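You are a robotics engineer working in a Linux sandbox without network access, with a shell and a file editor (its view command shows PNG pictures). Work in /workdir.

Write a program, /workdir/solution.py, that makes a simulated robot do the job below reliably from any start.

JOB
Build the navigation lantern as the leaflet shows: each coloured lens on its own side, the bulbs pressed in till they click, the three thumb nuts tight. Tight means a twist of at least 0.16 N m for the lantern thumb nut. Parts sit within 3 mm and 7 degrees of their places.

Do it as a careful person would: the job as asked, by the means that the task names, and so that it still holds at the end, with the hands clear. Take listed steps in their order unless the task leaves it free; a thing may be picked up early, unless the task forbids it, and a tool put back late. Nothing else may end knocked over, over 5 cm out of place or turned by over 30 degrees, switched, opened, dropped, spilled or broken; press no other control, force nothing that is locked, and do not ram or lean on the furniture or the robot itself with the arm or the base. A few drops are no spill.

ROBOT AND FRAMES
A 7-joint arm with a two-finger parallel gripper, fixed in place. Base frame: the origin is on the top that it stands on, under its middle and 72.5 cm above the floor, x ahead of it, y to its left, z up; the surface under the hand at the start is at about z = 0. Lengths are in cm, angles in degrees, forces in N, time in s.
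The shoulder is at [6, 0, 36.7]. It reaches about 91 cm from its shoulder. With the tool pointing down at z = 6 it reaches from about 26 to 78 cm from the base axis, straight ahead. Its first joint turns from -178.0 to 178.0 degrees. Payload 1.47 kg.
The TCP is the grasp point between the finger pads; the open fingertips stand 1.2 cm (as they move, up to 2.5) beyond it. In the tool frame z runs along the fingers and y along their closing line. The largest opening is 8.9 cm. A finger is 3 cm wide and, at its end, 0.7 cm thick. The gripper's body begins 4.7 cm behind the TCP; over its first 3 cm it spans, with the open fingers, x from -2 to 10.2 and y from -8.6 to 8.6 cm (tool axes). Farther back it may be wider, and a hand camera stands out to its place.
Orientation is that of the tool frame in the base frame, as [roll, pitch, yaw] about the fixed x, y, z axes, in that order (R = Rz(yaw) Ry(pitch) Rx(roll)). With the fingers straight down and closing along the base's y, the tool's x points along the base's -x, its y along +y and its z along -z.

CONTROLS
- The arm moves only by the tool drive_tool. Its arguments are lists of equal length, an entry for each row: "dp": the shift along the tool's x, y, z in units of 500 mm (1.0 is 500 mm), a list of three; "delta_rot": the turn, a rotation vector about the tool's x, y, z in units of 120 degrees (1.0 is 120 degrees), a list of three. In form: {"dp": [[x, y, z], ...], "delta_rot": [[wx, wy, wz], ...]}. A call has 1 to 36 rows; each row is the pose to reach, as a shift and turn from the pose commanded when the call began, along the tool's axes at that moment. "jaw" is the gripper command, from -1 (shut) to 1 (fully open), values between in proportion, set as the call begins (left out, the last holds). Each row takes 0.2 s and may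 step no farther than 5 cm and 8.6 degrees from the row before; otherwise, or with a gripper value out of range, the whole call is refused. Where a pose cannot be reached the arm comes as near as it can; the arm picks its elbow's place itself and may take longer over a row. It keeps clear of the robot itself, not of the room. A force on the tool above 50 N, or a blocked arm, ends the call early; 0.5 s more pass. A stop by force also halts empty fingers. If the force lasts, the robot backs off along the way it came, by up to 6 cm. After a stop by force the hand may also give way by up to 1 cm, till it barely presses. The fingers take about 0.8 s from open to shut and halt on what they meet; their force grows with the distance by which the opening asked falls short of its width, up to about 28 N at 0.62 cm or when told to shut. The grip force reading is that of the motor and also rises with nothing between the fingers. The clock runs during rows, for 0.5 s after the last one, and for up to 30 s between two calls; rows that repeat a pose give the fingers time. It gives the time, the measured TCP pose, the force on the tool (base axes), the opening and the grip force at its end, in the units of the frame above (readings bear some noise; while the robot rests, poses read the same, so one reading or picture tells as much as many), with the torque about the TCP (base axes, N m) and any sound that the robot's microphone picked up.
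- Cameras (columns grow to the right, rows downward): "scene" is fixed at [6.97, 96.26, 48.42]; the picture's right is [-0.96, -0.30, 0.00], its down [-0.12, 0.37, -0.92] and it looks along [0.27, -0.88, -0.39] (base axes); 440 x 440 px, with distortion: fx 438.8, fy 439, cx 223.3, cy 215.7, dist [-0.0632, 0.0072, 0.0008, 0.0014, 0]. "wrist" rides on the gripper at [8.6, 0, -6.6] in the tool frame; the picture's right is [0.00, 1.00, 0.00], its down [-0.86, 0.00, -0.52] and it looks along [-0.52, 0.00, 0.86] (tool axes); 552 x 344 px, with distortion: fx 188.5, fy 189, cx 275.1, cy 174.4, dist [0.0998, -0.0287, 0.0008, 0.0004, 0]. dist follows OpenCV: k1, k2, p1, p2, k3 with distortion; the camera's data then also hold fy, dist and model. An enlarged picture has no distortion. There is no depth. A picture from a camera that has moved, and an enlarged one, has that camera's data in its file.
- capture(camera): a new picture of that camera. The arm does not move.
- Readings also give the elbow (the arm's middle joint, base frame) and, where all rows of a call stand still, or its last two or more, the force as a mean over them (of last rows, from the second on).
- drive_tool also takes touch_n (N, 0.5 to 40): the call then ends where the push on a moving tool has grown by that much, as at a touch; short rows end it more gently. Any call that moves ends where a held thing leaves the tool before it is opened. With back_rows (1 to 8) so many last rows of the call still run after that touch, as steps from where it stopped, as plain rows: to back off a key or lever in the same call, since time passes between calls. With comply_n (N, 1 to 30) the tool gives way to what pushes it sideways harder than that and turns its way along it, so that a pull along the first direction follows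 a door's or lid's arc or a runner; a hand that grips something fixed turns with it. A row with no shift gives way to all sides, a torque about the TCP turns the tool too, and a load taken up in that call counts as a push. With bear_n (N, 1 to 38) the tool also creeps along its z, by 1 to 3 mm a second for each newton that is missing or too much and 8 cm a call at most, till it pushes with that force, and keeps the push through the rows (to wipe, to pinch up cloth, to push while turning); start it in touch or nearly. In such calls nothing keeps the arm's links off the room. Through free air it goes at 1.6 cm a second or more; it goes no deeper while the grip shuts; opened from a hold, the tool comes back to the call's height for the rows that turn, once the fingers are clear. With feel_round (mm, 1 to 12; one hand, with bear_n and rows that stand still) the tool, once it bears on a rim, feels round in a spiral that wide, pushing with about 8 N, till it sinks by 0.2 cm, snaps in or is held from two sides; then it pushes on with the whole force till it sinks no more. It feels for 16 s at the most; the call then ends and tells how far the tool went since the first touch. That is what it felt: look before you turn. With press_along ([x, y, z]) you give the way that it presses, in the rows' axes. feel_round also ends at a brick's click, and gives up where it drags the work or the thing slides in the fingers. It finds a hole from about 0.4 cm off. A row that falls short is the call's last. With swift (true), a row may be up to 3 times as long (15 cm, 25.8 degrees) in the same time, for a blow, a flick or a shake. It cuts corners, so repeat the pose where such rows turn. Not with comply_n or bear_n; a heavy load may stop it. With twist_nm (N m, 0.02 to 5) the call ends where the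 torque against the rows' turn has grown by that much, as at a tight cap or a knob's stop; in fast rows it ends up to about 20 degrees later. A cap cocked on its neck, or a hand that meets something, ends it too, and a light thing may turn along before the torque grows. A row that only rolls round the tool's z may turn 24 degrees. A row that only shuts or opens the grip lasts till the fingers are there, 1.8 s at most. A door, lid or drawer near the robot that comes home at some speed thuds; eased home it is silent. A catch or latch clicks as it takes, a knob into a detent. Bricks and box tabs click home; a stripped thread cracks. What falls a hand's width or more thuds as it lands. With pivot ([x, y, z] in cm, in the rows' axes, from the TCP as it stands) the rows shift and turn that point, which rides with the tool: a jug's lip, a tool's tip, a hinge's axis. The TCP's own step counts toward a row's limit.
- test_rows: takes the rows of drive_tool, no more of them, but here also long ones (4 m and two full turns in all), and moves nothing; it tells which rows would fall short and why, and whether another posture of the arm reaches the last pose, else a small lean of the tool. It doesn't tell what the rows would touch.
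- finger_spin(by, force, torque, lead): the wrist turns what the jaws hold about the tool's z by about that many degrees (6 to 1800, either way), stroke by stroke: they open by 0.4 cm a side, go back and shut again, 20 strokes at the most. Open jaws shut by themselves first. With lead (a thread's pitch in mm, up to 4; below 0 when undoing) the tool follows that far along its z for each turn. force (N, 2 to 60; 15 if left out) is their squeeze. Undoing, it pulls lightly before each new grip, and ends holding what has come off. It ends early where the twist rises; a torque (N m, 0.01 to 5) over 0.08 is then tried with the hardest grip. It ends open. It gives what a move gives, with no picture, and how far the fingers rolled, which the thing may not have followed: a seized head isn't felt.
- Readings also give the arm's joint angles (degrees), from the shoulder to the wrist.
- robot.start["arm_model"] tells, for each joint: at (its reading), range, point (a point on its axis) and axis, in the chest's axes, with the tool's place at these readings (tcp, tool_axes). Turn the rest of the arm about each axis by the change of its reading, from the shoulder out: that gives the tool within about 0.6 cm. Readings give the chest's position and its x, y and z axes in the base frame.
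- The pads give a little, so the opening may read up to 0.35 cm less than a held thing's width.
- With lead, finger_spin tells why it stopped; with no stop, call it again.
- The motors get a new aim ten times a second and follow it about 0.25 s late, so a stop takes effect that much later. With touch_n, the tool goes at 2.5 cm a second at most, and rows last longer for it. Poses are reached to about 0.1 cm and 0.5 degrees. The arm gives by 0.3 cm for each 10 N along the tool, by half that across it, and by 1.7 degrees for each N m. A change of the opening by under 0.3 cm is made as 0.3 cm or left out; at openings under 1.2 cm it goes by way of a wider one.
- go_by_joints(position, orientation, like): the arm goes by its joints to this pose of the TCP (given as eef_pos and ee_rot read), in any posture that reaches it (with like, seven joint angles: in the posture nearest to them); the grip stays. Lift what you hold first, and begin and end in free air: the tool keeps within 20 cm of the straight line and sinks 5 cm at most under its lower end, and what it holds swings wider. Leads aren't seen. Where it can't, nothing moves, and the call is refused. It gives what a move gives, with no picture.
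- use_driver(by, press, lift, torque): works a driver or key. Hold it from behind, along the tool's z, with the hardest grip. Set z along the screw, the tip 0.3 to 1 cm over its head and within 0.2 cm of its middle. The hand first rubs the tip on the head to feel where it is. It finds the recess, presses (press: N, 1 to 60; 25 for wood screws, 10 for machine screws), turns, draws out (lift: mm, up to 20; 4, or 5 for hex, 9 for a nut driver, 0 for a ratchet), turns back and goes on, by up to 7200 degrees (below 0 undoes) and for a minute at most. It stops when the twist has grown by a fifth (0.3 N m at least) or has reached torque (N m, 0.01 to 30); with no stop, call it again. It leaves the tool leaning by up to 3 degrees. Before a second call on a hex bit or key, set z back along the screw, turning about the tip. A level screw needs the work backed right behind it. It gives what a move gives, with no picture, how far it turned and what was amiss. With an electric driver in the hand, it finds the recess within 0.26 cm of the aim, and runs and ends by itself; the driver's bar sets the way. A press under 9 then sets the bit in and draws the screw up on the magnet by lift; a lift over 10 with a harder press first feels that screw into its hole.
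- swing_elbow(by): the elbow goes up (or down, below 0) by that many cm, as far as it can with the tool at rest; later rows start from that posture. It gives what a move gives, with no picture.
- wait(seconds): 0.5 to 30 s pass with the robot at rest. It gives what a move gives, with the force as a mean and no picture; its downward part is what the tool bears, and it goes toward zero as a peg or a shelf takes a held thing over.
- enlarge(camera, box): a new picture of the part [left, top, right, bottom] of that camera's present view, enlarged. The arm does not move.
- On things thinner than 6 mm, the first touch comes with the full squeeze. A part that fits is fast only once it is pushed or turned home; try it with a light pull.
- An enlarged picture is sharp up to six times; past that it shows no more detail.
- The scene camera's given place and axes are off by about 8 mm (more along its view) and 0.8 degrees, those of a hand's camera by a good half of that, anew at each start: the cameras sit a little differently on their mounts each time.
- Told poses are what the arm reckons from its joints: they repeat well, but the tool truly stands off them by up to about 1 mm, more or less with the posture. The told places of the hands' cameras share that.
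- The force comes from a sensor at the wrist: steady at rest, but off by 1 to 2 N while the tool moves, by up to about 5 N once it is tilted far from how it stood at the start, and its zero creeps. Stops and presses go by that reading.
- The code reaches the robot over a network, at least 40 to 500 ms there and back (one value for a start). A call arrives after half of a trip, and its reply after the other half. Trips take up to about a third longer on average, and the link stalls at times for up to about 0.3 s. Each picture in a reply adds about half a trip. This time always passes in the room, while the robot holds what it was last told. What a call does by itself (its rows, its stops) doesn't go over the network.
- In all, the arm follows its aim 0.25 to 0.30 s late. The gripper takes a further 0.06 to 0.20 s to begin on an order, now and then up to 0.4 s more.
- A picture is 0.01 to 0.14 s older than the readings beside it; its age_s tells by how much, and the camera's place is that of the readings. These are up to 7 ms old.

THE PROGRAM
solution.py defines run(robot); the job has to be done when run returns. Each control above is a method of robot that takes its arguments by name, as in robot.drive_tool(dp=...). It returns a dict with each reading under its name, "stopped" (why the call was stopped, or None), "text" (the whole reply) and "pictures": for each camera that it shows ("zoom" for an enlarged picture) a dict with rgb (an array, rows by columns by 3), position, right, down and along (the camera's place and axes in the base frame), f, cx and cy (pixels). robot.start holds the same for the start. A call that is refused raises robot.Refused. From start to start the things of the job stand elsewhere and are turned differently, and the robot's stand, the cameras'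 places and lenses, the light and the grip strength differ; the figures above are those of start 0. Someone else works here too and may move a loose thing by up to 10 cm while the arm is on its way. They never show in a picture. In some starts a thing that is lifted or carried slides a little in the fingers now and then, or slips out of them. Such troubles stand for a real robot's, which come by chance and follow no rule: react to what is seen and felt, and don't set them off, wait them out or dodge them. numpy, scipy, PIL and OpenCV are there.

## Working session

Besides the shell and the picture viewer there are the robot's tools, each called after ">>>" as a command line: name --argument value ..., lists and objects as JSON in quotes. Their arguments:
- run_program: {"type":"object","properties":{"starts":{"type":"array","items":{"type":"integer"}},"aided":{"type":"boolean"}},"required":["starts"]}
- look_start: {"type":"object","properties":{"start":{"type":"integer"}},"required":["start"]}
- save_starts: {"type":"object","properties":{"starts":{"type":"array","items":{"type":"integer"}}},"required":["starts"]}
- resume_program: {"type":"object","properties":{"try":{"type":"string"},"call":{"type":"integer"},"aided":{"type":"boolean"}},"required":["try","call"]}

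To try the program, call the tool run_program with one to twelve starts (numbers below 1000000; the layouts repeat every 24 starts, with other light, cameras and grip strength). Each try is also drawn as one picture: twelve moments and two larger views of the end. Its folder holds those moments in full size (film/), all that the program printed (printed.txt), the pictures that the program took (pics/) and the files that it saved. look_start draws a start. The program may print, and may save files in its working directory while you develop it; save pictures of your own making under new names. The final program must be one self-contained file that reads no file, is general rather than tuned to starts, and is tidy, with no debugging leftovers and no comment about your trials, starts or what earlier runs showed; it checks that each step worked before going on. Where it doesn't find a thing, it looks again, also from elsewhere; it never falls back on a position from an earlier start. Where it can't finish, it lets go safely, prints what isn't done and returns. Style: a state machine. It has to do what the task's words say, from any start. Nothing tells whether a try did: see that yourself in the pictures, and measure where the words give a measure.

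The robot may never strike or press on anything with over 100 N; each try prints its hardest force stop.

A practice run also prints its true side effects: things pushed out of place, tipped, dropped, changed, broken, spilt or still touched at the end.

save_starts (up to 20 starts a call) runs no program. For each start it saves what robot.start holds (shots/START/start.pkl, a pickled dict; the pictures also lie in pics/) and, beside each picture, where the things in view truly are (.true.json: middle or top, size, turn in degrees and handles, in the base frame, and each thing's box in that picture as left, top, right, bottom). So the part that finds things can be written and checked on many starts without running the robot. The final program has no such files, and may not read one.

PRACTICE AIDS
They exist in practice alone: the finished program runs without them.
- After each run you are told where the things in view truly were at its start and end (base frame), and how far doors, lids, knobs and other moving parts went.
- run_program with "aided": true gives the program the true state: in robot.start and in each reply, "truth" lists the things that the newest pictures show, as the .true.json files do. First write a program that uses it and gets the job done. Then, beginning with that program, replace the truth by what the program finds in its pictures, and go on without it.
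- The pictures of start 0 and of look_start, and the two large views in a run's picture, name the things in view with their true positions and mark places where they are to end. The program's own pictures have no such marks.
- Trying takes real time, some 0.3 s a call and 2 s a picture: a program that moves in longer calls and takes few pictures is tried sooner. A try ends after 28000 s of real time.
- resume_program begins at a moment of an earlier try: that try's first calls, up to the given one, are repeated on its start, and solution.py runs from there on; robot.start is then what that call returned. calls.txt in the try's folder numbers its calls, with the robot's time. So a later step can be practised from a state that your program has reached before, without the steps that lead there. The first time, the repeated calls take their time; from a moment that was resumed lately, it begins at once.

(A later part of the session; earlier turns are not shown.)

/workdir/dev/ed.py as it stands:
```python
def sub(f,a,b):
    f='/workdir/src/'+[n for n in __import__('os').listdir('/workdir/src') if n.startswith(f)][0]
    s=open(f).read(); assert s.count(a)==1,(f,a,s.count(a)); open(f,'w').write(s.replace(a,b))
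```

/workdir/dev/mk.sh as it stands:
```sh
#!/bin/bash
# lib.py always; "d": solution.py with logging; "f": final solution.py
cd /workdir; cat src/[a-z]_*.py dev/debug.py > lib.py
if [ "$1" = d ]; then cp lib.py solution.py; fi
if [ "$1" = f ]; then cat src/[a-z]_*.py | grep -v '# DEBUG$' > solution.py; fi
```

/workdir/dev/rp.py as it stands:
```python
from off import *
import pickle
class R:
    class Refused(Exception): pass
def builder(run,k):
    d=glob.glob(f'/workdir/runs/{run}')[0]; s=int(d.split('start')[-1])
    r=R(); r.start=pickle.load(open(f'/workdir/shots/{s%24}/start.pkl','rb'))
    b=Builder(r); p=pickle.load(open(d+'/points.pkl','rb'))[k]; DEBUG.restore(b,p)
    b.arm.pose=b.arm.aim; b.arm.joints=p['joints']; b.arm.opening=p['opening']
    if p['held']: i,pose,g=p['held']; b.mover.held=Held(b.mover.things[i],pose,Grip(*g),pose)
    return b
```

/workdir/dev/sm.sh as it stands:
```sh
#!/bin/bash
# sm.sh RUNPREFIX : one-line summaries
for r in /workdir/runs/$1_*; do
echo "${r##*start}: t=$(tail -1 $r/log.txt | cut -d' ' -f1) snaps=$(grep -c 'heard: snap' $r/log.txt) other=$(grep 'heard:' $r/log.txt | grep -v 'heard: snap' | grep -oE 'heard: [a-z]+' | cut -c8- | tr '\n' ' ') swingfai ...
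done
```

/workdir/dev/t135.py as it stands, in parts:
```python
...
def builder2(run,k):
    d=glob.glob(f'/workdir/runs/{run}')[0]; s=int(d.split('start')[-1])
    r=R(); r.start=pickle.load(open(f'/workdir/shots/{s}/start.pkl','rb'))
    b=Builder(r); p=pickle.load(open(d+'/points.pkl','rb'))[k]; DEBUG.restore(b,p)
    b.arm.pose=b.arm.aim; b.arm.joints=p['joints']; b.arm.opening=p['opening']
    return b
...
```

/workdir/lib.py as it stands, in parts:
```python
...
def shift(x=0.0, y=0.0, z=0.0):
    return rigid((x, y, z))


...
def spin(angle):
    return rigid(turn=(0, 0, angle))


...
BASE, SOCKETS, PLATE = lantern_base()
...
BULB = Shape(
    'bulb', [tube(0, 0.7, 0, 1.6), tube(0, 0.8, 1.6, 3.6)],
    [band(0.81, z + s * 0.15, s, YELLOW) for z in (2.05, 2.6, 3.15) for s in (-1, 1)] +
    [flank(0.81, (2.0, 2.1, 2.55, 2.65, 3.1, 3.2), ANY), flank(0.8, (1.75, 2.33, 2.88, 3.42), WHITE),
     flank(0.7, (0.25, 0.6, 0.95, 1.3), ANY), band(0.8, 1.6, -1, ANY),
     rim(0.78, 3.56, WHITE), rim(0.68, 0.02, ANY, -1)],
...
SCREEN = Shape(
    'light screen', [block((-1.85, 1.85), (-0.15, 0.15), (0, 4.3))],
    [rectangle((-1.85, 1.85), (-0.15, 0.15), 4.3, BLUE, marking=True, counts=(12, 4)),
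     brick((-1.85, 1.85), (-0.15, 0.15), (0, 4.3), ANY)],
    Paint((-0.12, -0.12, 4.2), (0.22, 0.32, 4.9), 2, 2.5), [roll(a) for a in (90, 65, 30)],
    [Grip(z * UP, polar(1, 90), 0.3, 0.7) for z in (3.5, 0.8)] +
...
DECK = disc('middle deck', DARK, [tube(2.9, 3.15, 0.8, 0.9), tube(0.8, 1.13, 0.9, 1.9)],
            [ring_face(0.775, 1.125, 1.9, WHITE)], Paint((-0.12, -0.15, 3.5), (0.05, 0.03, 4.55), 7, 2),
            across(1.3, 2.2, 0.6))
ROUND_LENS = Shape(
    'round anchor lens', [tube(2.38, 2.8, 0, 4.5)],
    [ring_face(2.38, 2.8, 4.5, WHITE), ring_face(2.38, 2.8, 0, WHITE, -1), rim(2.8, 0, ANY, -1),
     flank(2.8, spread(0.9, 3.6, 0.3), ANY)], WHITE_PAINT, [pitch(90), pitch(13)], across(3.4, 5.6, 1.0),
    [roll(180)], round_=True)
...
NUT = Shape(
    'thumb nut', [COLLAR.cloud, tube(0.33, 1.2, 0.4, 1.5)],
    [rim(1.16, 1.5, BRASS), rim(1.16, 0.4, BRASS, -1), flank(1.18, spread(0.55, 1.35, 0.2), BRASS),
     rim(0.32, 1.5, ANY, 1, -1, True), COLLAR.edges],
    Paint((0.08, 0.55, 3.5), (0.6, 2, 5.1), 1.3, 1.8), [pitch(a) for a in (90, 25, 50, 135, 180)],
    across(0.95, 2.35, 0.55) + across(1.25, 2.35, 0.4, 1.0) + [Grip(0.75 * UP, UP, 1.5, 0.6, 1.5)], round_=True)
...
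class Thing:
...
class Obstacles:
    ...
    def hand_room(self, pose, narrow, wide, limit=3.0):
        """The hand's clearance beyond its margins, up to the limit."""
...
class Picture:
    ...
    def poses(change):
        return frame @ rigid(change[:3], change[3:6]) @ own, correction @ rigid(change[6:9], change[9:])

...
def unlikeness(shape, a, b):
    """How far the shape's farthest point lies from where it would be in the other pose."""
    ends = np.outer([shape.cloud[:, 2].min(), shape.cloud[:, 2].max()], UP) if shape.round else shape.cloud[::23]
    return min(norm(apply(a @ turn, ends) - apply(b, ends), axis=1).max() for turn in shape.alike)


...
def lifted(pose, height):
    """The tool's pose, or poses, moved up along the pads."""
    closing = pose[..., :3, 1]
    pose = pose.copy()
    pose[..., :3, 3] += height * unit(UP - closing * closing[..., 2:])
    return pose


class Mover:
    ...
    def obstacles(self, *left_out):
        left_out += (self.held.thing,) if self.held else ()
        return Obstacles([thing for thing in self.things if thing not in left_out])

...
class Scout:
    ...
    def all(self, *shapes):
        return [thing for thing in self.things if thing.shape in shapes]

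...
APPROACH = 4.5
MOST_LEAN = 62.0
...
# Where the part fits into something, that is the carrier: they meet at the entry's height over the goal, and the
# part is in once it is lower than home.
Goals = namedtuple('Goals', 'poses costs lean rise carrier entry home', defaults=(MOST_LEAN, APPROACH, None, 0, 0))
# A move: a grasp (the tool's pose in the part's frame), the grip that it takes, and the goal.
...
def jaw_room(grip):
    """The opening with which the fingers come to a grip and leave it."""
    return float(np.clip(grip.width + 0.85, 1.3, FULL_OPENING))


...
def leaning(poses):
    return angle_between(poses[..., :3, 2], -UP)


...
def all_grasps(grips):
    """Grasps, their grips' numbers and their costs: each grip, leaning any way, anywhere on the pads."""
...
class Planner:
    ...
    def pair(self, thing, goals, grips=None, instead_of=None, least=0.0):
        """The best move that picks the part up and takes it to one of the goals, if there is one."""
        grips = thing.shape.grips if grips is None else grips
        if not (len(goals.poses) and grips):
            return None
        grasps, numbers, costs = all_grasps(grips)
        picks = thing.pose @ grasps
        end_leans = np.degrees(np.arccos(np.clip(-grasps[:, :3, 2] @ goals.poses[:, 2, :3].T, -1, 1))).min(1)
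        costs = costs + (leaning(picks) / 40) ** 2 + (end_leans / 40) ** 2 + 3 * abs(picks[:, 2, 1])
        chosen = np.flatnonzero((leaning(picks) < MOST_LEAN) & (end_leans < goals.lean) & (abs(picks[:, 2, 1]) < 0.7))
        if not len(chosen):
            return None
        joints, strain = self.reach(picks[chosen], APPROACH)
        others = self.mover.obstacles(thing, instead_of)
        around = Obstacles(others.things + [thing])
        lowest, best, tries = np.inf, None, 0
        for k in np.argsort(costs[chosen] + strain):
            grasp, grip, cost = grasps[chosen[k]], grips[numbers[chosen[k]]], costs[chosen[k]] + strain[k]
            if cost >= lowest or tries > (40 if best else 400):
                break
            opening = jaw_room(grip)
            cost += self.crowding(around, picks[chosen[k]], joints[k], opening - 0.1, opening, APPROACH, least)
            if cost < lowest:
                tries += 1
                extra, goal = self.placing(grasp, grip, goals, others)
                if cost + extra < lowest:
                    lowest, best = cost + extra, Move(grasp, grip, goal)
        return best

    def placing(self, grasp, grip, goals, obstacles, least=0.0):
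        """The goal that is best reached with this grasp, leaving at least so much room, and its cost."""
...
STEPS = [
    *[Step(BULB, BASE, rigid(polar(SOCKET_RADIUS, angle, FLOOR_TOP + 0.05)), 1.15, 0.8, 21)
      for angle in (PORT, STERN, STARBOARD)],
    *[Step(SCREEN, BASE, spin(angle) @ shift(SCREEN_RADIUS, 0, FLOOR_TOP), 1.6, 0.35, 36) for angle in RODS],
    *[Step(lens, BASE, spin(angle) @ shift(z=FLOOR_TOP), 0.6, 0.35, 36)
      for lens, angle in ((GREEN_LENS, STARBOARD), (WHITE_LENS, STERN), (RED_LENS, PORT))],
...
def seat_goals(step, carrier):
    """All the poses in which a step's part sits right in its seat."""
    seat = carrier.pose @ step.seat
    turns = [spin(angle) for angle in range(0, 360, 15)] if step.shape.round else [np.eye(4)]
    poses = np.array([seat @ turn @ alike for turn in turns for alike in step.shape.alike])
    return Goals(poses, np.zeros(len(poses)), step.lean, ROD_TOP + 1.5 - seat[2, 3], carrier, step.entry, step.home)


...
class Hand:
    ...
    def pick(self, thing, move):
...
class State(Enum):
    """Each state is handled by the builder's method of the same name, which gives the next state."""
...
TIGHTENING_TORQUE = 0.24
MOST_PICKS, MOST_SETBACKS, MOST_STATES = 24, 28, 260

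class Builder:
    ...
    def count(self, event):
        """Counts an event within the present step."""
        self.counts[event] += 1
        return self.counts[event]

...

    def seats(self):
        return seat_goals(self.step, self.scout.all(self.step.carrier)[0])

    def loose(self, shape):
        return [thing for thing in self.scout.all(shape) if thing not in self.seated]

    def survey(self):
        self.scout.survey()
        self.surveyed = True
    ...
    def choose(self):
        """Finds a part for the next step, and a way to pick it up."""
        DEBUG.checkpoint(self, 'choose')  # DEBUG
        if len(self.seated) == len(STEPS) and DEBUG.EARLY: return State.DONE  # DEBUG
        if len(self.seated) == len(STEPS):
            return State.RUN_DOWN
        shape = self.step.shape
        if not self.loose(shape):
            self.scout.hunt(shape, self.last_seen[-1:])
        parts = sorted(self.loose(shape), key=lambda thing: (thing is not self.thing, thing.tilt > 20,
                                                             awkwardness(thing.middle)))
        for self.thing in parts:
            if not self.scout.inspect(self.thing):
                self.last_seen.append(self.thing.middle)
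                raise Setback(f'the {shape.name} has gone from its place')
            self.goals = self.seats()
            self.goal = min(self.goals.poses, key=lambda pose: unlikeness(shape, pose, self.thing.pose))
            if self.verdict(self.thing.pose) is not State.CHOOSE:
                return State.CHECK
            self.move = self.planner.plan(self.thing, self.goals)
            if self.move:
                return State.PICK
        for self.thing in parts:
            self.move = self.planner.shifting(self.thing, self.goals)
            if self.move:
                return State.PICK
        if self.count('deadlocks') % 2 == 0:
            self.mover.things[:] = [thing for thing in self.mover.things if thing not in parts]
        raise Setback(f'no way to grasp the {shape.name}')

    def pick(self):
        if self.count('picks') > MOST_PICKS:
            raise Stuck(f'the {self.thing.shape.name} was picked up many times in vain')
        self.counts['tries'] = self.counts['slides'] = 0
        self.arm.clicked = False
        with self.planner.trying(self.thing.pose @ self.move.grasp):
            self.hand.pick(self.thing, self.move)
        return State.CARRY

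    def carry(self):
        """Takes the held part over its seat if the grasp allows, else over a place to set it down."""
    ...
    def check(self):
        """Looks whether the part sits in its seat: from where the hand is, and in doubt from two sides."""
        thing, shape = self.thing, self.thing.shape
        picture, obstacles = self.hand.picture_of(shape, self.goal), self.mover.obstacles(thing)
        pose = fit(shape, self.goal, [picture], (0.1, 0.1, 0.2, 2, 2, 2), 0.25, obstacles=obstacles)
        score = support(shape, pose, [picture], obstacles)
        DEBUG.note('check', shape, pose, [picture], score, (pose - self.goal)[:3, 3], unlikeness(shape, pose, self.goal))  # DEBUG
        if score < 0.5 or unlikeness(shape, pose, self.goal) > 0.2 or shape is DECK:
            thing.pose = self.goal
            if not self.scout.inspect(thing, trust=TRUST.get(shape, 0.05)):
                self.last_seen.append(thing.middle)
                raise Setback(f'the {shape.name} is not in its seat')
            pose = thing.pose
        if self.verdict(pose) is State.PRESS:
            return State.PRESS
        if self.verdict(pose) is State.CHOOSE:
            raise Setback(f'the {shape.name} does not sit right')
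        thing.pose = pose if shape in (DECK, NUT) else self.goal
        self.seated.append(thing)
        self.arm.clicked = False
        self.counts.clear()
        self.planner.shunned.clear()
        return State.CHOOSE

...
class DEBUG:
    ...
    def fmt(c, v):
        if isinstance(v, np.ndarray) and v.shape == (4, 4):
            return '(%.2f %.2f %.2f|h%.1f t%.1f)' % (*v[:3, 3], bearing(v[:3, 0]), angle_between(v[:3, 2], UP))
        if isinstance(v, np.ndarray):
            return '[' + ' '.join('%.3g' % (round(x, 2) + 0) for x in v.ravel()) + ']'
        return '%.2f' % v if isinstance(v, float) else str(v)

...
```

```bash
cd /workdir && cat > dev/e65.py <<'E'
from ed import *
sub('i_','''# part is in once it is lower than home.
Goals = namedtuple('Goals', 'poses costs lean rise carrier entry home', defaults=(MOST_LEAN, APPROACH, None, 0, 0))''',
'''# part is in once it is lower than home. Least is the room that a plan must leave round the hand there.
Goals = namedtuple('Goals', 'poses costs lean rise carrier entry home least',
                   defaults=(MOST_LEAN, APPROACH, None, 0, 0, 0))''')
sub('i_','''extra, goal = self.placing(grasp, grip, goals, others)''','''extra, goal = self.placing(grasp, grip, goals, others, goals.least)''')
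sub('l_','''    def seats(self):
        return seat_goals(self.step, self.scout.all(self.step.carrier)[0])
''','''    def seats(self):
        """The goals of the present step. After some picks in vain the hand may use up its margins there."""
        goals = seat_goals(self.step, self.scout.all(self.step.carrier)[0])
        return goals._replace(least=-0.12 if self.counts['picks'] >= PATIENCE else 0)

    def nearest_seat(self, pose):
        return min(self.seats().poses, key=lambda seat: unlikeness(self.step.shape, seat, pose))
''')
sub('l_','''            self.goals = self.seats()
            self.goal = min(self.goals.poses, key=lambda pose: unlikeness(shape, pose, self.thing.pose))
''','''            self.goals, self.goal = self.seats(), self.nearest_seat(self.thing.pose)
''')
sub('l_','''thing.pose = pose if shape in (DECK, NUT) else self.goal''','''thing.pose = pose if shape in (DECK, NUT) else self.nearest_seat(self.goal)''')
sub('l_','''MOST_PICKS, MOST_SETBACKS, MOST_STATES = 24, 28, 260''','''PATIENCE, MOST_PICKS, MOST_SETBACKS, MOST_STATES = 3, 24, 28, 260''')
sub('l_','''    def pick(self):
        if self.count('picks') > MOST_PICKS:''','''    def pick(self):
        """Picks the part up. After some picks in vain, each grasp is shunned once it has had its turn."""
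        if self.count('picks') > MOST_PICKS:''')
sub('l_','''            self.hand.pick(self.thing, self.move)
        return State.CARRY''','''            self.hand.pick(self.thing, self.move)
        if self.counts['picks'] > PATIENCE:
            self.planner.shunned.append(self.thing.pose @ self.move.grasp)
        return State.CARRY''')
E
cd dev && python3 e65.py && ./mk.sh d && cat > t_seats.py <<'E'
"""clearance and feasibility of every seat with the earlier parts at their nominal seats, over many base poses"""
from t135 import *
DEBUG.quiet=True
b=builder2('047_start135',6); P=b.planner
base=b.scout.all(BASE)[0]; keep=[base]
rng=np.random.default_rng(int(sys.argv[1]))
for trial in range(int(sys.argv[2])):
    x,y=[(34.6,-4.9),(29.5,-14.5),(29.5,-4.5),(25.4,-28.3),(29.5,45.5),(36.5,-28.7)][trial%6]
    base.pose=shift(x+rng.uniform(-2,5),y+rng.uniform(-3,3),0)@spin(rng.choice([0,180])+rng.uniform(-8,8))
    b.mover.things[:]=[base]; b.seated=[]; out=[]
    for step in STEPS:
        goals=b.seats(); obs=b.mover.obstacles()
        if step.shape is SCREEN or step.shape is BULB or 'lens' in step.shape.name and step.shape is not ROUND_LENS:
            grasps,numbers,costs=all_grasps(step.shape.grips)
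            lean=leaning(goals.poses[0]@grasps); best=None
            for k in np.argsort(costs+(lean/40)**2)[:150]:
                c,goal=P.placing(grasps[k],step.shape.grips[numbers[k]],goals,obs)
                if goal is not None:
                    g=step.shape.grips[numbers[k]]
                    r=min(obs.hand_room(lifted(goal@grasps[k],h),g.width,jaw_room(g),0.4) for h in (0,0.7,1.5,3,4.5,6))
                    best=max(best or -1,r)
                    if best>0.15: break
            out.append('none' if best is None else '%.2f'%best)
        t=Thing(step.shape,goals.poses[0]); b.mover.things.append(t); b.seated.append(t)
    print(DEBUG.fmt(base.pose),*out,flush=True)
E
nproc; (timeout 500 python3 t_seats.py 1 12 > /tmp/s1.txt 2>&1 &  timeout 500 python3 t_seats.py 2 12 > /tmp/s2.txt 2>&1; wait); cat /tmp/s1.txt /tmp/s2.txt
```

```text
2
(36.18 -2.20 0.00|h7.2 t0.0) 0.40 0.37 0.40 0.08 0.08 0.08 0.18 0.20 0.18 0.40
(29.68 -14.96 0.00|h5.2 t0.0) 0.40 0.37 0.40 0.08 0.08 0.08 0.18 0.20 0.18 0.40
(30.36 -4.20 0.00|h4.1 t0.0) 0.40 0.37 0.40 0.08 0.08 0.08 0.18 0.20 0.18 0.40
(27.17 -29.32 0.00|h4.6 t0.0) 0.40 0.37 0.40 0.08 0.03 0.08 0.18 0.20 0.18 0.40
(29.62 45.22 0.00|h178.4 t0.0) 0.40 0.40 0.40 0.08 0.08 0.08 0.18 0.20 0.18 0.40
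(35.92 -30.13 0.00|h4.0 t0.0) 0.40 0.37 0.40 0.08 0.08 0.08 0.18 0.20 0.18 0.40
(34.56 -4.99 0.00|h7.4 t0.0) 0.40 0.37 0.40 0.08 0.08 0.08 0.18 0.20 0.18 0.40
(32.57 -14.25 0.00|h176.4 t0.0) 0.29 0.40 0.40 0.08 0.08 0.08 0.18 0.20 0.18 0.40
(28.62 -1.68 0.00|h-6.1 t0.0) 0.40 0.37 0.40 0.08 0.08 0.08 0.18 0.10 0.18 0.40
(27.76 -26.64 0.00|h-178.2 t0.0) 0.40 0.40 0.40 0.08 0.08 0.08 0.18 0.20 0.18 0.40
(33.92 42.74 0.00|h179.3 t0.0) 0.40 0.40 0.40 0.08 0.08 0.08 0.18 0.20 0.18 0.40
(34.94 -27.85 0.00|h-174.4 t0.0) 0.40 0.40 0.40 0.08 0.08 0.08 0.18 0.20 0.18 0.40
(34.43 -6.11 0.00|h-6.5 t0.0) 0.40 0.37 0.40 0.08 0.08 0.08 0.18 0.20 0.18 0.40
(31.70 -13.13 0.00|h175.0 t0.0) 0.29 0.40 0.40 0.08 0.08 0.08 0.18 0.20 0.18 0.40
(27.89 -5.85 0.00|h1.0 t0.0) 0.40 0.37 0.40 0.08 0.08 0.08 0.18 0.20 0.18 0.40
(24.45 -28.70 0.00|h-177.3 t0.0) 0.40 0.40 0.40 0.08 0.08 0.08 0.18 0.20 0.18 0.40
(30.46 46.30 0.00|h-177.1 t0.0) 0.40 0.40 0.40 0.08 0.08 0.08 0.18 0.20 0.18 0.40
(37.24 -30.58 0.00|h177.5 t0.0) 0.29 0.40 0.40 0.08 0.08 0.08 0.18 0.20 0.18 0.40
(36.18 -2.55 0.00|h177.1 t0.0) 0.29 0.40 0.29 0.03 0.08 0.08 0.18 0.20 0.18 0.40
(33.97 -14.67 0.00|h-176.9 t0.0) 0.29 0.40 0.40 0.08 0.08 0.08 0.18 0.20 0.18 0.40
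(28.25 -6.87 0.00|h-173.8 t0.0) 0.29 0.40 0.29 0.08 0.08 0.08 0.18 0.20 0.18 0.40
(28.16 -26.20 0.00|h2.3 t0.0) 0.40 0.37 0.40 0.08 0.08 0.08 0.18 0.20 0.18 0.40
(30.35 45.60 0.00|h-174.2 t0.0) 0.40 0.40 0.40 0.08 0.08 0.08 0.18 0.20 0.18 0.40
(37.57 -26.35 0.00|h-178.2 t0.0) 0.29 0.40 0.40 0.08 0.08 0.08 0.18 0.20 0.18 0.40
```

```bash
cd /workdir && cat > dev/pk.sh <<'E'
#!/bin/bash
# pk.sh RUNPREFIX : steps with more than 2 picks or more than 4 seat attempts
for r in /workdir/runs/$1_*; do
echo "${r##*start}: picks $(grep -oE '== PICK [0-9]+' $r/log.txt | cut -d' ' -f3 | uniq -c | awk '$1>2{printf "s%s:%s ",$2,$1}') | seats $(grep -oE '== SEAT [0-9]+' $r/log.txt | cut -d' ' -f3 | uniq -c | awk '$1>4{printf "s%s:%s ",$2,$1}')"
done
E
chmod +x dev/pk.sh; dev/pk.sh 045; dev/pk.sh 042
```

```text
118: picks s10:3  | seats 
119: picks  | seats 
120: picks s2:3 s10:3  | seats 
121: picks s8:4 s10:3  | seats 
122: picks  | seats 
123: picks  | seats s9:20 s13:9 
124: picks s10:3  | seats 
125: picks s0:4 s1:3 s2:3 s10:5  | seats 
126: picks s10:3  | seats 
127: picks s1:3 s2:5  | seats 
128: picks s0:3 s1:3 s10:3  | seats s5:8 
129: picks s5:4 s10:3  | seats 
106: picks s2:8  | seats 
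107: picks  | seats s3:10 
108: picks s2:5 s10:3  | seats 
109: picks s1:3 s10:3  | seats 
110: picks s1:3 s2:6 s10:4  | seats 
111: picks s10:3  | seats 
112: picks s1:4  | seats 
113: picks s1:3 s15:3  | seats 
114: picks s2:3 s10:3  | seats 
115: picks s2:3 s10:3  | seats 
116: picks s2:3 s6:10 s10:3  | seats 
117: picks s2:3  | seats 
```

>>> run_program --starts '[135,142,143,144,145,146,147,148,149,150,151,159]' --aided false

```text
start 135: the program ran to its end; ended at 1611 s after 858 calls; force stops 0; side effects: none; picture: runs/049_start135/film.png
truly, at the start (base frame, cm): lantern base middle [34.8, -4.9, 7.5], turned 88.0 degrees; red port lens middle [18.9, 14.6, 3.2], turned -94.0 degrees; light screen middle [20.5, -20.5, 3.1], turned -90.0 degrees; white stern lens middle [25.0, 14.7, 3.2], turned -94.0 degrees; light screen middle [20.5, -28.5, 3.1], turned -90.0 degrees; green starboard lens middle [19.9, 28.1, 3.2], turned -94.0 degrees; light screen middle [20.5, -36.5, 3.1], turned -90.0 degrees; middle deck middle [38.3, -23.2, 2.6], turned -90.0 degrees; round anchor lens middle [39.7, 9.2, 3.2], turned -178.0 degrees; lantern top middle [35.4, 30.4, 2.9], turned -108.0 degrees; lantern bulb middle [25.7, -17.0, 1.7], turned -27.0 degrees; lantern bulb middle [26.5, -25.5, 2.7], turned -90.0 degrees; lantern bulb middle [49.7, -36.2, 0.8], turned 132.0 degrees; lantern bulb middle [30.0, -39.2, 1.7], turned 34.0 degrees; lantern thumb nut middle [36.2, -32.5, 1.7], turned -162.0 degrees; lantern thumb nut middle [39.3, -41.3, 1.7], turned -28.0 degrees
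truly, at the end (base frame, cm): lantern base middle [34.8, -4.9, 7.5], turned 88.0 degrees; white stern lens middle [30.7, -4.8, 5.6], turned 88.0 degrees; light screen middle [33.9, -2.2, 5.6], turned -70.0 degrees; green starboard lens middle [37.2, -8.8, 5.6], turned -149.0 degrees; middle deck middle [34.8, -4.8, 8.8], turned 88.0 degrees; round anchor lens middle [34.7, -4.9, 10.6], turned 168.0 degrees; lantern top middle [34.7, -4.9, 14.1], turned 88.0 degrees; lantern thumb nut middle [40.2, -5.1, 14.1], turned 63.0 degrees; lantern thumb nut middle [32.9, 0.2, 14.1], turned 84.0 degrees; lantern thumb nut middle [32.5, -9.8, 14.1], turned -36.0 degrees; leaflet middle [57.9, -5.1, 13.3], turned -89.0 degrees; bulb board middle [31.5, -29.0, 1.1], turned -90.0 degrees; lens board middle [30.4, 20.8, 0.8], turned -94.0 degrees
The lantern is built and its three nuts are tight.

start 142: the program ran to its end; ended at 1688 s after 772 calls; force stops 0; side effects: none; picture: runs/049_start142/film.png
truly, at the start (base frame, cm): lantern base middle [29.3, -29.2, 7.5], turned -92.0 degrees; red port lens middle [20.5, -12.0, 3.2], turned -90.0 degrees; light screen middle [20.5, -45.5, 3.1], turned -90.0 degrees; white stern lens middle [26.3, -12.7, 3.2], turned 70.0 degrees; light screen middle [20.5, -53.5, 3.1], turned -90.0 degrees; green starboard lens middle [20.5, 1.5, 3.2], turned -90.0 degrees; light screen middle [20.5, -61.5, 3.1], turned -90.0 degrees; middle deck middle [38.3, -48.2, 2.6], turned -90.0 degrees; round anchor lens middle [41.9, -11.8, 3.2], turned 165.0 degrees; lantern top middle [42.0, 2.7, 2.7], turned -49.0 degrees; lantern bulb middle [26.5, -44.5, 2.7], turned -90.0 degrees; lantern bulb middle [43.0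, -58.8, 1.7], turned -85.0 degrees; lantern bulb middle [26.5, -56.5, 2.7], turned -90.0 degrees; lantern bulb middle [30.0, -66.6, 1.7], turned 172.0 degrees; lantern thumb nut middle [34.0, -60.3, 1.7], turned 148.0 degrees; lantern thumb nut middle [38.4, -60.3, 1.7], turned -13.0 degrees
truly, at the end (base frame, cm): lantern base middle [29.3, -29.2, 7.5], turned -92.0 degrees; red port lens middle [26.6, -32.9, 5.6], turned 144.0 degrees; white stern lens middle [33.5, -29.4, 5.6], turned -92.0 degrees; light screen middle [30.2, -31.7, 5.6], turned 110.0 degrees; middle deck middle [29.2, -29.2, 8.8], turned -92.0 degrees; round anchor lens middle [29.2, -29.1, 10.6], turned 132.0 degrees; lantern top middle [29.3, -29.2, 14.1], turned -92.0 degrees; lantern thumb nut middle [23.9, -28.9, 14.1], turned -99.0 degrees; lantern thumb nut middle [31.1, -34.2, 14.1], turned 167.0 degrees; lantern thumb nut middle [31.6, -24.3, 14.1], turned -77.0 degrees; bulb board middle [31.5, -54.0, 1.1], turned -90.0 degrees; leaflet middle [59.5, -29.5, 13.3], turned -90.0 degrees; lens board middle [31.5, -5.0, 0.8], turned -90.0 degrees
The lantern is built and its three nuts are tight.

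start 143: the program ran to its end; ended at 1744 s after 988 calls; force stops 0; side effects: none; picture: runs/049_start143/film.png
truly, at the start (base frame, cm): lantern base middle [29.7, -35.2, 7.5], turned -94.0 degrees; red port lens middle [19.1, -13.9, 3.2], turned -96.0 degrees; light screen middle [20.5, -50.5, 3.1], turned -90.0 degrees; white stern lens middle [25.2, -14.0, 3.2], turned -96.0 degrees; light screen middle [20.5, -58.5, 3.1], turned -90.0 degrees; green starboard lens middle [20.4, -0.5, 3.2], turned -96.0 degrees; light screen middle [20.5, -66.5, 3.1], turned -90.0 degrees; middle deck middle [38.3, -53.2, 2.6], turned -90.0 degrees; round anchor lens middle [42.6, -22.1, 2.9], turned -170.0 degrees; lantern top middle [44.3, 3.5, 2.4], turned 28.0 degrees; lantern bulb middle [26.5, -49.5, 2.7], turned -90.0 degrees; lantern bulb middle [29.5, -48.6, 1.7], turned -97.0 degrees; lantern bulb middle [26.5, -61.5, 2.7], turned -90.0 degrees; lantern bulb middle [31.0, -73.6, 1.2], turned -57.0 degrees; lantern thumb nut middle [34.2, -66.0, 1.7], turned -114.0 degrees; lantern thumb nut middle [39.6, -66.8, 1.7], turned -135.0 degrees
truly, at the end (base frame, cm): lantern base middle [29.7, -35.2, 7.5], turned -94.0 degrees; red port lens middle [26.9, -38.8, 5.6], turned 142.0 degrees; white stern lens middle [33.7, -35.5, 5.6], turned -94.0 degrees; green starboard lens middle [27.5, -31.2, 5.6], turned 30.0 degrees; middle deck middle [29.6, -35.2, 8.8], turned -94.0 degrees; round anchor lens middle [29.7, -35.3, 10.6], turned -177.0 degrees; lantern top middle [29.6, -35.3, 14.1], turned -94.0 degrees; lantern thumb nut middle [24.3, -34.8, 14.1], turned 68.0 degrees; lantern thumb nut middle [31.4, -40.3, 14.1], turned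 43.0 degrees; lantern thumb nut middle [32.1, -30.3, 14.1], turned 19.0 degrees; bulb board middle [31.5, -59.0, 1.1], turned -90.0 degrees; lens board middle [30.8, -8.0, 0.8], turned -96.0 degrees; leaflet middle [60.4, -40.2, 13.3], turned -90.0 degrees
The lantern is built and its three nuts are tight.

start 144: the program ran to its end; ended at 1722 s after 783 calls; force stops 0; side effects: none; picture: runs/049_start144/film.png
truly, at the start (base frame, cm): lantern base middle [32.4, 7.0, 7.5], turned 88.0 degrees; red port lens middle [20.5, 23.0, 3.2], turned -90.0 degrees; light screen middle [20.5, -10.5, 3.1], turned -90.0 degrees; white stern lens middle [26.6, 25.5, 3.2], turned 85.0 degrees; light screen middle [20.5, -18.5, 3.1], turned -90.0 degrees; green starboard lens middle [20.5, 36.5, 3.2], turned -90.0 degrees; light screen middle [20.5, -26.5, 3.1], turned -90.0 degrees; middle deck middle [39.3, -15.4, 2.6], turned -90.0 degrees; round anchor lens middle [40.0, 21.6, 3.2], turned 105.0 degrees; lantern top middle [37.6, 43.0, 2.6], turned 38.0 degrees; lantern bulb middle [31.8, -4.1, 0.8], turned 63.0 degrees; lantern bulb middle [28.8, -17.2, 1.7], turned -39.0 degrees; lantern bulb middle [26.5, -21.5, 2.7], turned -90.0 degrees; lantern bulb middle [31.5, -35.5, 0.8], turned 12.0 degrees; lantern thumb nut middle [38.0, -24.9, 1.7], turned 97.0 degrees; lantern thumb nut middle [33.3, -31.0, 1.7], turned -25.0 degrees
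truly, at the end (base frame, cm): lantern base middle [32.4, 7.0, 7.5], turned 88.0 degrees; red port lens middle [35.1, 10.6, 5.6], turned -36.0 degrees; white stern lens middle [28.3, 7.0, 5.6], turned 89.0 degrees; green starboard lens middle [34.8, 3.1, 5.6], turned -148.0 degrees; middle deck middle [32.3, 7.0, 8.8], turned 88.0 degrees; round anchor lens middle [32.2, 7.0, 10.6], turned 77.0 degrees; lantern top middle [32.3, 6.9, 14.1], turned 88.0 degrees; lantern thumb nut middle [30.5, 12.0, 14.1], turned -94.0 degrees; lantern thumb nut middle [37.8, 6.8, 14.1], turned -102.0 degrees; lantern thumb nut middle [30.2, 2.0, 14.1], turned 126.0 degrees; leaflet middle [59.4, 7.2, 13.3], turned -90.0 degrees; lens board middle [31.5, 30.0, 0.8], turned -90.0 degrees; bulb board middle [31.5, -19.0, 1.1], turned -90.0 degrees
The lantern is built and its three nuts are tight.

start 145: the program ran to its end; ended at 1700 s after 887 calls; force stops 0; side effects: none; picture: runs/049_start145/film.png
truly, at the start (base frame, cm): lantern base middle [38.9, -24.3, 7.5], turned 97.0 degrees; red port lens middle [19.0, -6.8, 3.2], turned -89.0 degrees; light screen middle [20.5, -40.5, 3.1], turned -90.0 degrees; white stern lens middle [23.2, 3.4, 3.2], turned -94.0 degrees; light screen middle [20.5, -48.5, 3.1], turned -90.0 degrees; green starboard lens middle [18.7, 6.7, 3.2], turned -89.0 degrees; light screen middle [20.5, -56.5, 3.1], turned -90.0 degrees; middle deck middle [35.8, -41.5, 2.6], turned 0.0 degrees; round anchor lens middle [40.5, -9.4, 3.2], turned 43.0 degrees; lantern top middle [37.8, 11.1, 2.9], turned 67.0 degrees; lantern bulb middle [46.7, -39.1, 1.3], turned 28.0 degrees; lantern bulb middle [37.0, -50.9, 1.7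], turned 49.0 degrees; lantern bulb middle [42.6, -64.9, 0.8], turned -84.0 degrees; lantern bulb middle [30.8, -66.7, 0.8], turned -1.0 degrees; lantern thumb nut middle [38.7, -55.4, 1.7], turned -154.0 degrees; lantern thumb nut middle [40.0, -61.3, 1.7], turned 166.0 degrees
truly, at the end (base frame, cm): lantern base middle [38.9, -24.3, 7.5], turned 97.0 degrees; white stern lens middle [34.7, -24.8, 5.6], turned 98.0 degrees; green starboard lens middle [41.9, -27.8, 5.6], turned -138.0 degrees; middle deck middle [38.9, -24.3, 8.8], turned 97.0 degrees; round anchor lens middle [38.8, -24.3, 10.6], turned 73.0 degrees; lantern top middle [38.9, -24.2, 14.1], turned 97.0 degrees; lantern thumb nut middle [44.3, -23.6, 14.1], turned -7.0 degrees; lantern thumb nut middle [36.2, -19.6, 14.1], turned 7.0 degrees; lantern thumb nut middle [37.5, -29.5, 14.1], turned -122.0 degrees; leaflet middle [60.1, -25.5, 13.3], turned -89.0 degrees; lens board middle [29.9, 0.4, 0.8], turned -89.0 degrees; bulb board middle [31.5, -49.0, 1.1], turned -90.0 degrees
The lantern is built and its three nuts are tight.

start 146: the program ran to its end; ended at 1603 s after 821 calls; force stops 0; side effects: none; picture: runs/049_start146/film.png
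truly, at the start (base frame, cm): lantern base middle [30.6, 7.0, 7.5], turned -88.0 degrees; red port lens middle [19.9, 25.4, 3.2], turned -96.0 degrees; light screen middle [20.5, -10.5, 3.1], turned -90.0 degrees; white stern lens middle [29.2, 32.5, 3.2], turned 50.0 degrees; light screen middle [20.5, -18.5, 3.1], turned -90.0 degrees; light screen middle [20.5, -26.5, 3.1], turned -90.0 degrees; middle deck middle [37.1, -14.9, 2.6], turned -179.0 degrees; round anchor lens middle [41.2, 22.1, 3.2], turned -152.0 degrees; lantern top middle [46.3, 40.8, 2.2], turned 32.0 degrees; lantern bulb middle [37.9, -25.3, 1.7], turned 160.0 degrees; lantern bulb middle [45.0, -26.2, 1.7], turned 23.0 degrees; lantern bulb middle [26.5, -21.5, 2.7], turned -90.0 degrees; lantern bulb middle [31.8, -30.1, 1.7], turned 148.0 degrees; lantern thumb nut middle [32.5, -24.5, 1.7], turned -90.0 degrees; lantern thumb nut middle [40.6, -31.4, 1.7], turned 103.0 degrees; lantern thumb nut middle [39.7, -5.0, 1.0], turned -122.0 degrees
truly, at the end (base frame, cm): lantern base middle [30.6, 7.0, 7.5], turned -88.0 degrees; red port lens middle [28.2, 3.1, 5.6], turned 148.0 degrees; white stern lens middle [34.7, 7.1, 5.6], turned -87.0 degrees; green starboard lens middle [27.9, 10.7, 5.6], turned 36.0 degrees; middle deck middle [30.6, 7.0, 8.8], turned -88.0 degrees; round anchor lens middle [30.7, 7.1, 10.6], turned 127.0 degrees; lantern top middle [30.6, 7.0, 14.1], turned -88.0 degrees; lantern thumb nut middle [32.8, 2.1, 14.1], turned 129.0 degrees; lantern thumb nut middle [25.2, 6.8, 14.1], turned 8.0 degrees; lantern thumb nut middle [32.4, 12.0, 14.1], turned 146.0 degrees; lens board middle [31.5, 31.3, 0.8], turned -96.0 degrees; leaflet middle [59.4, 0.9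, 13.3], turned -87.0 degrees; bulb board middle [31.6, -19.0, 1.1], turned -90.0 degrees
The lantern is built and its three nuts are tight.

start 147: the program ran to its end; ended at 1523 s after 747 calls; force stops 0; side effects: none; picture: runs/049_start147/film.png
truly, at the start (base frame, cm): lantern base middle [31.2, 5.3, 7.5], turned -11.0 degrees; red port lens middle [20.5, 23.0, 3.2], turned -90.0 degrees; light screen middle [20.5, -10.5, 3.1], turned -90.0 degrees; white stern lens middle [30.0, 30.9, 3.2], turned 81.0 degrees; light screen middle [20.5, -18.5, 3.1], turned -90.0 degrees; green starboard lens middle [20.5, 36.5, 3.2], turned -90.0 degrees; light screen middle [20.5, -26.5, 3.1], turned -90.0 degrees; middle deck middle [38.3, -13.2, 2.6], turned -90.0 degrees; round anchor lens middle [38.9, 23.8, 3.2], turned -141.0 degrees; lantern top middle [43.4, 43.2, 2.4], turned -114.0 degrees; lantern bulb middle [40.9, -24.7, 1.7], turned -24.0 degrees; lantern bulb middle [35.1, -33.4, 1.2], turned -125.0 degrees; lantern bulb middle [26.5, -21.5, 2.7], turned -90.0 degrees; lantern bulb middle [31.8, -34.6, 0.8], turned 19.0 degrees; lantern thumb nut middle [32.5, -24.5, 1.7], turned -90.0 degrees; lantern thumb nut middle [39.9, -29.7, 1.7], turned 13.0 degrees
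truly, at the end (base frame, cm): lantern base middle [31.2, 5.3, 7.5], turned -11.0 degrees; white stern lens middle [32.0, 9.4, 5.6], turned -11.0 degrees; green starboard lens middle [27.0, 3.6, 5.6], turned 112.0 degrees; middle deck middle [31.2, 5.3, 8.8], turned -12.0 degrees; round anchor lens middle [31.3, 5.3, 10.7], turned 74.0 degrees; lantern top middle [31.1, 5.2, 14.2], turned -11.0 degrees; lantern thumb nut middle [36.5, 6.3, 14.2], turned -74.0 degrees; lantern thumb nut middle [30.1, 0.0, 14.1], turned 167.0 degrees; lantern thumb nut middle [26.7, 8.3, 14.2], turned -59.0 degrees; lens board middle [31.5, 30.0, 0.8], turned -90.0 degrees; leaflet middle [59.2, 6.2, 13.3], turned -93.0 degrees; bulb board middle [31.5, -19.0, 1.1], turned -90.0 degrees
The lantern is built and its three nuts are tight.

start 148: the program ran to its end; ended at 2204 s after 1052 calls; force stops 0; side effects: none; picture: runs/049_start148/film.png
truly, at the start (base frame, cm): lantern base middle [35.5, 5.6, 7.5], turned 89.0 degrees; red port lens middle [19.8, 23.3, 3.2], turned -92.0 degrees; light screen middle [20.5, -10.5, 3.1], turned -90.0 degrees; white stern lens middle [25.9, 23.6, 3.2], turned -92.0 degrees; light screen middle [20.5, -18.5, 3.1], turned -90.0 degrees; green starboard lens middle [20.3, 36.8, 3.2], turned -92.0 degrees; light screen middle [20.5, -26.5, 3.1], turned -90.0 degrees; middle deck middle [38.3, -13.2, 2.6], turned -90.0 degrees; round anchor lens middle [41.0, 23.5, 3.2], turned 73.0 degrees; lantern top middle [35.7, 39.9, 2.9], turned -78.0 degrees; lantern bulb middle [26.5, -9.5, 2.7], turned -90.0 degrees; lantern bulb middle [24.3, -6.1, 1.7], turned 0.0 degrees; lantern bulb middle [35.2, -28.4, 1.7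], turned 143.0 degrees; lantern bulb middle [26.5, -27.5, 2.7], turned -90.0 degrees; lantern thumb nut middle [35.3, -24.0, 1.7], turned 7.0 degrees; lantern thumb nut middle [35.9, -33.5, 1.2], turned 177.0 degrees
truly, at the end (base frame, cm): lantern base middle [35.5, 5.6, 7.5], turned 89.0 degrees; red port lens middle [38.2, 9.4, 5.6], turned 145.0 degrees; white stern lens middle [31.4, 5.6, 5.6], turned 90.0 degrees; middle deck middle [35.5, 5.5, 8.8], turned 89.0 degrees; round anchor lens middle [35.4, 5.6, 10.6], turned 39.0 degrees; lantern top middle [35.5, 5.5, 14.1], turned 89.0 degrees; lantern thumb nut middle [33.5, 10.6, 14.1], turned -171.0 degrees; lantern thumb nut middle [33.4, 0.6, 14.1], turned 31.0 degrees; lantern thumb nut middle [40.9, 5.5, 14.1], turned -26.0 degrees; leaflet middle [59.1, 8.9, 13.3], turned -92.0 degrees; lens board middle [31.1, 29.9, 0.8], turned -92.0 degrees; bulb board middle [31.5, -19.0, 1.1], turned -90.0 degrees
The lantern is built and its three nuts are tight.

start 149: the program ran to its end; ended at 2178 s after 902 calls; force stops 0; side effects: none; picture: runs/049_start149/film.png
truly, at the start (base frame, cm): lantern base middle [30.6, -29.2, 7.5], turned -93.0 degrees; red port lens middle [20.5, -12.0, 3.2], turned -90.0 degrees; light screen middle [20.5, -45.5, 3.1], turned -90.0 degrees; white stern lens middle [26.6, -11.5, 3.2], turned -90.0 degrees; light screen middle [20.5, -53.5, 3.1], turned -90.0 degrees; green starboard lens middle [20.5, 1.5, 3.2], turned -90.0 degrees; light screen middle [20.5, -61.5, 3.1], turned -90.0 degrees; middle deck middle [37.2, -47.1, 2.6], turned -14.0 degrees; round anchor lens middle [43.4, -15.5, 3.2], turned -22.0 degrees; lantern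 top middle [33.0, 8.5, 2.5], turned -118.0 degrees; lantern bulb middle [32.6, -64.1, 1.7], turned 142.0 degrees; lantern bulb middle [25.8, -37.8, 0.8], turned -91.0 degrees; lantern bulb middle [39.2, -58.0, 1.7], turned 140.0 degrees; lantern bulb middle [31.7, -68.7, 0.8], turned 16.0 degrees; lantern thumb nut middle [34.8, -58.3, 1.7], turned 29.0 degrees; lantern thumb nut middle [37.4, -66.5, 1.7], turned 109.0 degrees
truly, at the end (base frame, cm): lantern base middle [30.6, -29.2, 7.5], turned -93.0 degrees; red port lens middle [27.9, -33.0, 5.6], turned 143.0 degrees; green starboard lens middle [28.2, -25.3, 5.6], turned 31.0 degrees; middle deck middle [30.5, -29.2, 8.8], turned -93.0 degrees; round anchor lens middle [30.6, -29.2, 10.6], turned -52.0 degrees; lantern top middle [30.6, -29.2, 14.1], turned -93.0 degrees; lantern thumb nut middle [25.2, -29.0, 14.1], turned 39.0 degrees; lantern thumb nut middle [32.4, -34.3, 14.1], turned 33.0 degrees; lantern thumb nut middle [32.9, -24.3, 14.1], turned -40.0 degrees; lens board middle [31.5, -5.0, 0.8], turned -90.0 degrees; bulb board middle [31.5, -54.0, 1.1], turned -90.0 degrees; leaflet middle [59.4, -27.7, 13.3], turned -88.0 degrees
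The lantern is built and its three nuts are tight.

start 150: the program ran to its end; ended at 1562 s after 789 calls; force stops 0; side effects: none; picture: runs/049_start150/film.png
truly, at the start (base frame, cm): lantern base middle [36.3, -31.3, 7.5], turned 177.0 degrees; red port lens middle [52.6, -20.1, 3.2], turned -176.0 degrees; light screen middle [19.5, -20.5, 3.1], turned 180.0 degrees; white stern lens middle [52.2, -32.3, 3.2], turned 162.0 degrees; light screen middle [11.5, -20.5, 3.1], turned 180.0 degrees; green starboard lens middle [66.1, -19.0, 3.2], turned -176.0 degrees; light screen middle [3.5, -20.5, 3.1], turned 180.0 degrees; middle deck middle [16.8, -38.3, 2.6], turned 180.0 degrees; round anchor lens middle [55.9, -43.7, 3.2], turned -102.0 degrees; lantern top middle [73.6, -30.3, 2.5], turned 96.0 degrees; lantern bulb middle [22.6, -23.5, 1.7], turned -168.0 degrees; lantern bulb middle [-1.9, -42.8, 1.7], turned -57.0 degrees; lantern bulb middle [8.5, -26.5, 2.7], turned 180.0 degrees; lantern bulb middle [-6.1, -25.8, 0.8], turned 0.0 degrees; lantern thumb nut middle [5.5, -36.3, 1.7], turned -58.0 degrees; lantern thumb nut middle [6.3, -46.3, 1.1], turned -10.0 degrees
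truly, at the end (base frame, cm): lantern base middle [36.2, -31.3, 7.5], turned 177.0 degrees; red port lens middle [32.7, -28.6, 5.6], turned 53.0 degrees; white stern lens middle [36.0, -35.5, 5.6], turned 176.0 degrees; light screen middle [33.7, -32.3, 5.6], turned -161.0 degrees; middle deck middle [36.2, -31.3, 8.8], turned 177.0 degrees; round anchor lens middle [36.3, -31.4, 10.6], turned -108.0 degrees; lantern top middle [36.3, -31.4, 14.1], turned 177.0 degrees; lantern thumb nut middle [31.1, -33.1, 14.1], turned 138.0 degrees; lantern thumb nut middle [41.1, -33.7, 14.1], turned -157.0 degrees; lantern thumb nut middle [36.6, -25.9, 14.1], turned -132.0 degrees; lens board middle [60.4, -30.5, 0.8], turned -176.0 degrees; bulb board middle [11.0, -31.0, 1.1], turned 180.0 degrees; leaflet middle [34.6, -59.4, 13.3], turned 179.0 degrees
The lantern is built and its three nuts are tight.

start 151: the program ran to its end; ended at 1682 s after 804 calls; force stops 0; side effects: none; picture: runs/049_start151/film.png
truly, at the start (base frame, cm): lantern base middle [31.6, -24.4, 7.5], turned 171.0 degrees; red port lens middle [20.2, -6.0, 3.2], turned -80.0 degrees; light screen middle [20.5, -40.5, 3.1], turned -90.0 degrees; white stern lens middle [33.3, -5.0, 3.2], turned 74.0 degrees; light screen middle [20.5, -48.5, 3.1], turned -90.0 degrees; green starboard lens middle [18.0, 7.3, 3.2], turned -80.0 degrees; light screen middle [20.5, -56.5, 3.1], turned -90.0 degrees; middle deck middle [38.3, -43.2, 2.6], turned -90.0 degrees; round anchor lens middle [44.6, -3.8, 3.2], turned -154.0 degrees; lantern top middle [32.2, 12.2, 2.9], turned 139.0 degrees; lantern bulb middle [33.3, -63.4, 1.2], turned -23.0 degrees; lantern bulb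 middle [26.5, -45.5, 2.7], turned -90.0 degrees; lantern bulb middle [34.6, -55.4, 1.7], turned -59.0 degrees; lantern bulb middle [28.7, -56.1, 1.7], turned -104.0 degrees; lantern thumb nut middle [40.6, -53.9, 1.7], turned 103.0 degrees; lantern thumb nut middle [39.1, -58.7, 1.7], turned 176.0 degrees
truly, at the end (base frame, cm): lantern base middle [31.6, -24.4, 7.5], turned 171.0 degrees; red port lens middle [28.2, -21.3, 5.6], turned 47.0 degrees; white stern lens middle [31.0, -28.5, 5.6], turned 171.0 degrees; green starboard lens middle [35.8, -22.5, 5.6], turned -65.0 degrees; light screen middle [34.0, -25.8, 5.6], turned 149.0 degrees; middle deck middle [31.6, -24.3, 8.8], turned 171.0 degrees; round anchor lens middle [31.6, -24.3, 10.6], turned 153.0 degrees; lantern top middle [31.6, -24.3, 14.1], turned 172.0 degrees; lantern thumb nut middle [32.4, -19.0, 14.1], turned -83.0 degrees; lantern thumb nut middle [26.4, -25.7, 14.1], turned -7.0 degrees; lantern thumb nut middle [36.2, -27.2, 14.1], turned 27.0 degrees; leaflet middle [59.5, -24.5, 13.3], turned -90.0 degrees; bulb board middle [31.5, -49.0, 1.1], turned -90.0 degrees; lens board middle [29.9, 2.7, 0.8], turned -80.0 degrees
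The lantern is built and its three nuts are tight.

start 159: the program ran to its end; ended at 3296 s after 3511 calls; force stops 0; side effects: none; picture: runs/049_start159/film.png
truly, at the start (base frame, cm): lantern base middle [34.8, -4.9, 7.5], turned 88.0 degrees; red port lens middle [18.9, 14.6, 3.2], turned -94.0 degrees; light screen middle [20.5, -20.5, 3.1], turned -90.0 degrees; white stern lens middle [25.0, 14.7, 3.2], turned -94.0 degrees; light screen middle [20.5, -28.5, 3.1], turned -90.0 degrees; green starboard lens middle [19.9, 28.1, 3.2], turned -94.0 degrees; light screen middle [20.5, -36.5, 3.1], turned -90.0 degrees; middle deck middle [38.3, -23.2, 2.6], turned -90.0 degrees; round anchor lens middle [39.7, 9.2, 3.2], turned -178.0 degrees; lantern top middle [35.4, 30.4, 2.9], turned -108.0 degrees; lantern bulb middle [25.7, -17.0, 1.7], turned -27.0 degrees; lantern bulb middle [26.5, -25.5, 2.7], turned -90.0 degrees; lantern bulb middle [49.7, -36.2, 0.8], turned 132.0 degrees; lantern bulb middle [30.0, -39.2, 1.7], turned 34.0 degrees; lantern thumb nut middle [36.2, -32.5, 1.7], turned -162.0 degrees; lantern thumb nut middle [39.3, -41.3, 1.7], turned -28.0 degrees
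truly, at the end (base frame, cm): lantern base middle [34.8, -4.9, 7.5], turned 88.0 degrees; white stern lens middle [30.6, -4.7, 5.7], turned 88.0 degrees; green starboard lens middle [37.2, -8.8, 5.7], turned -149.0 degrees; middle deck middle [34.9, -4.9, 8.9], turned 88.0 degrees; round anchor lens middle [39.7, 9.2, 3.2], turned -178.0 degrees; lantern top middle [35.4, 30.4, 2.9], turned -108.0 degrees; lantern bulb middle [49.7, -36.2, 0.8], turned 132.0 degrees; lantern thumb nut middle [36.2, -32.5, 1.7], turned -162.0 degrees; lantern thumb nut middle [39.3, -41.3, 1.7], turned -28.0 degrees; lantern thumb nut middle [46.4, -40.2, 0.9], turned 116.0 degrees; lens board middle [30.4, 20.8, 0.8], turned -94.0 degrees; davit crank handle middle [60.0, 39.5, 2.0], turned -86.0 degrees
Giving up: real time cap. Not done: bulb, round anchor lens, lantern top, thumb nut, thumb nut, thumb nut, tightening the nuts.
```

```bash
cd /workdir && dev/sm.sh 049 400; dev/pk.sh 049
```

```text
135: t=1608/3544 snaps=4 other= swingfail=0 unw=0 |  bulb is not in the fingers;
142: t=1685/3969 snaps=4 other= swingfail=0 unw=0 | 
143: t=1744/3750 snaps=4 other= swingfail=4 unw=0 |  fingers did not get down to the wh; top did not come up;
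144: t=1719/3838 snaps=4 other= swingfail=2 unw=0 |  fingers did not get down to the sc;
145: t=1700/3635 snaps=4 other= swingfail=2 unw=0 |  fingers did not get down to the gr;
146: t=1603/3674 snaps=4 other= swingfail=4 unw=0 | 2x fingers did not get down to the sc;
147: t=1523/3432 snaps=4 other= swingfail=4 unw=0 | 2x fingers did not get down to the sc;
148: t=2200/4428 snaps=4 other=thud  swingfail=6 unw=1 |  fingers did not get down to the sc; red port lens is not in the finger;
149: t=2177/4217 snaps=4 other= swingfail=4 unw=0 |  bulb is not in the fingers;2x fingers did not get down to the wh;
150: t=1559/3681 snaps=4 other= swingfail=3 unw=0 | 
151: t=1679/3828 snaps=4 other= swingfail=0 unw=0 |  bulb is not where it was; bulb has gone from its place;
159: t=3288/5565 snaps=3 other= swingfail=0 unw=0 |  no sight of a bulb; bulb has gone from its place;10x no sight of a bulb;
135: picks s1:3 s2:3  | seats s13:6 
142: picks s10:3  | seats 
143: picks  | seats s3:17 
144: picks s2:3 s10:3  | seats 
145: picks s6:3 s10:3  | seats 
146: picks  | seats 
147: picks  | seats s15:6 
148: picks s8:5 s10:3  | seats s8:18 
149: picks s0:3 s1:3 s2:4 s7:3 s10:3  | seats 
150: picks  | seats 
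151: picks s1:3 s2:4  | seats 
159: picks s1:3  | seats 
```

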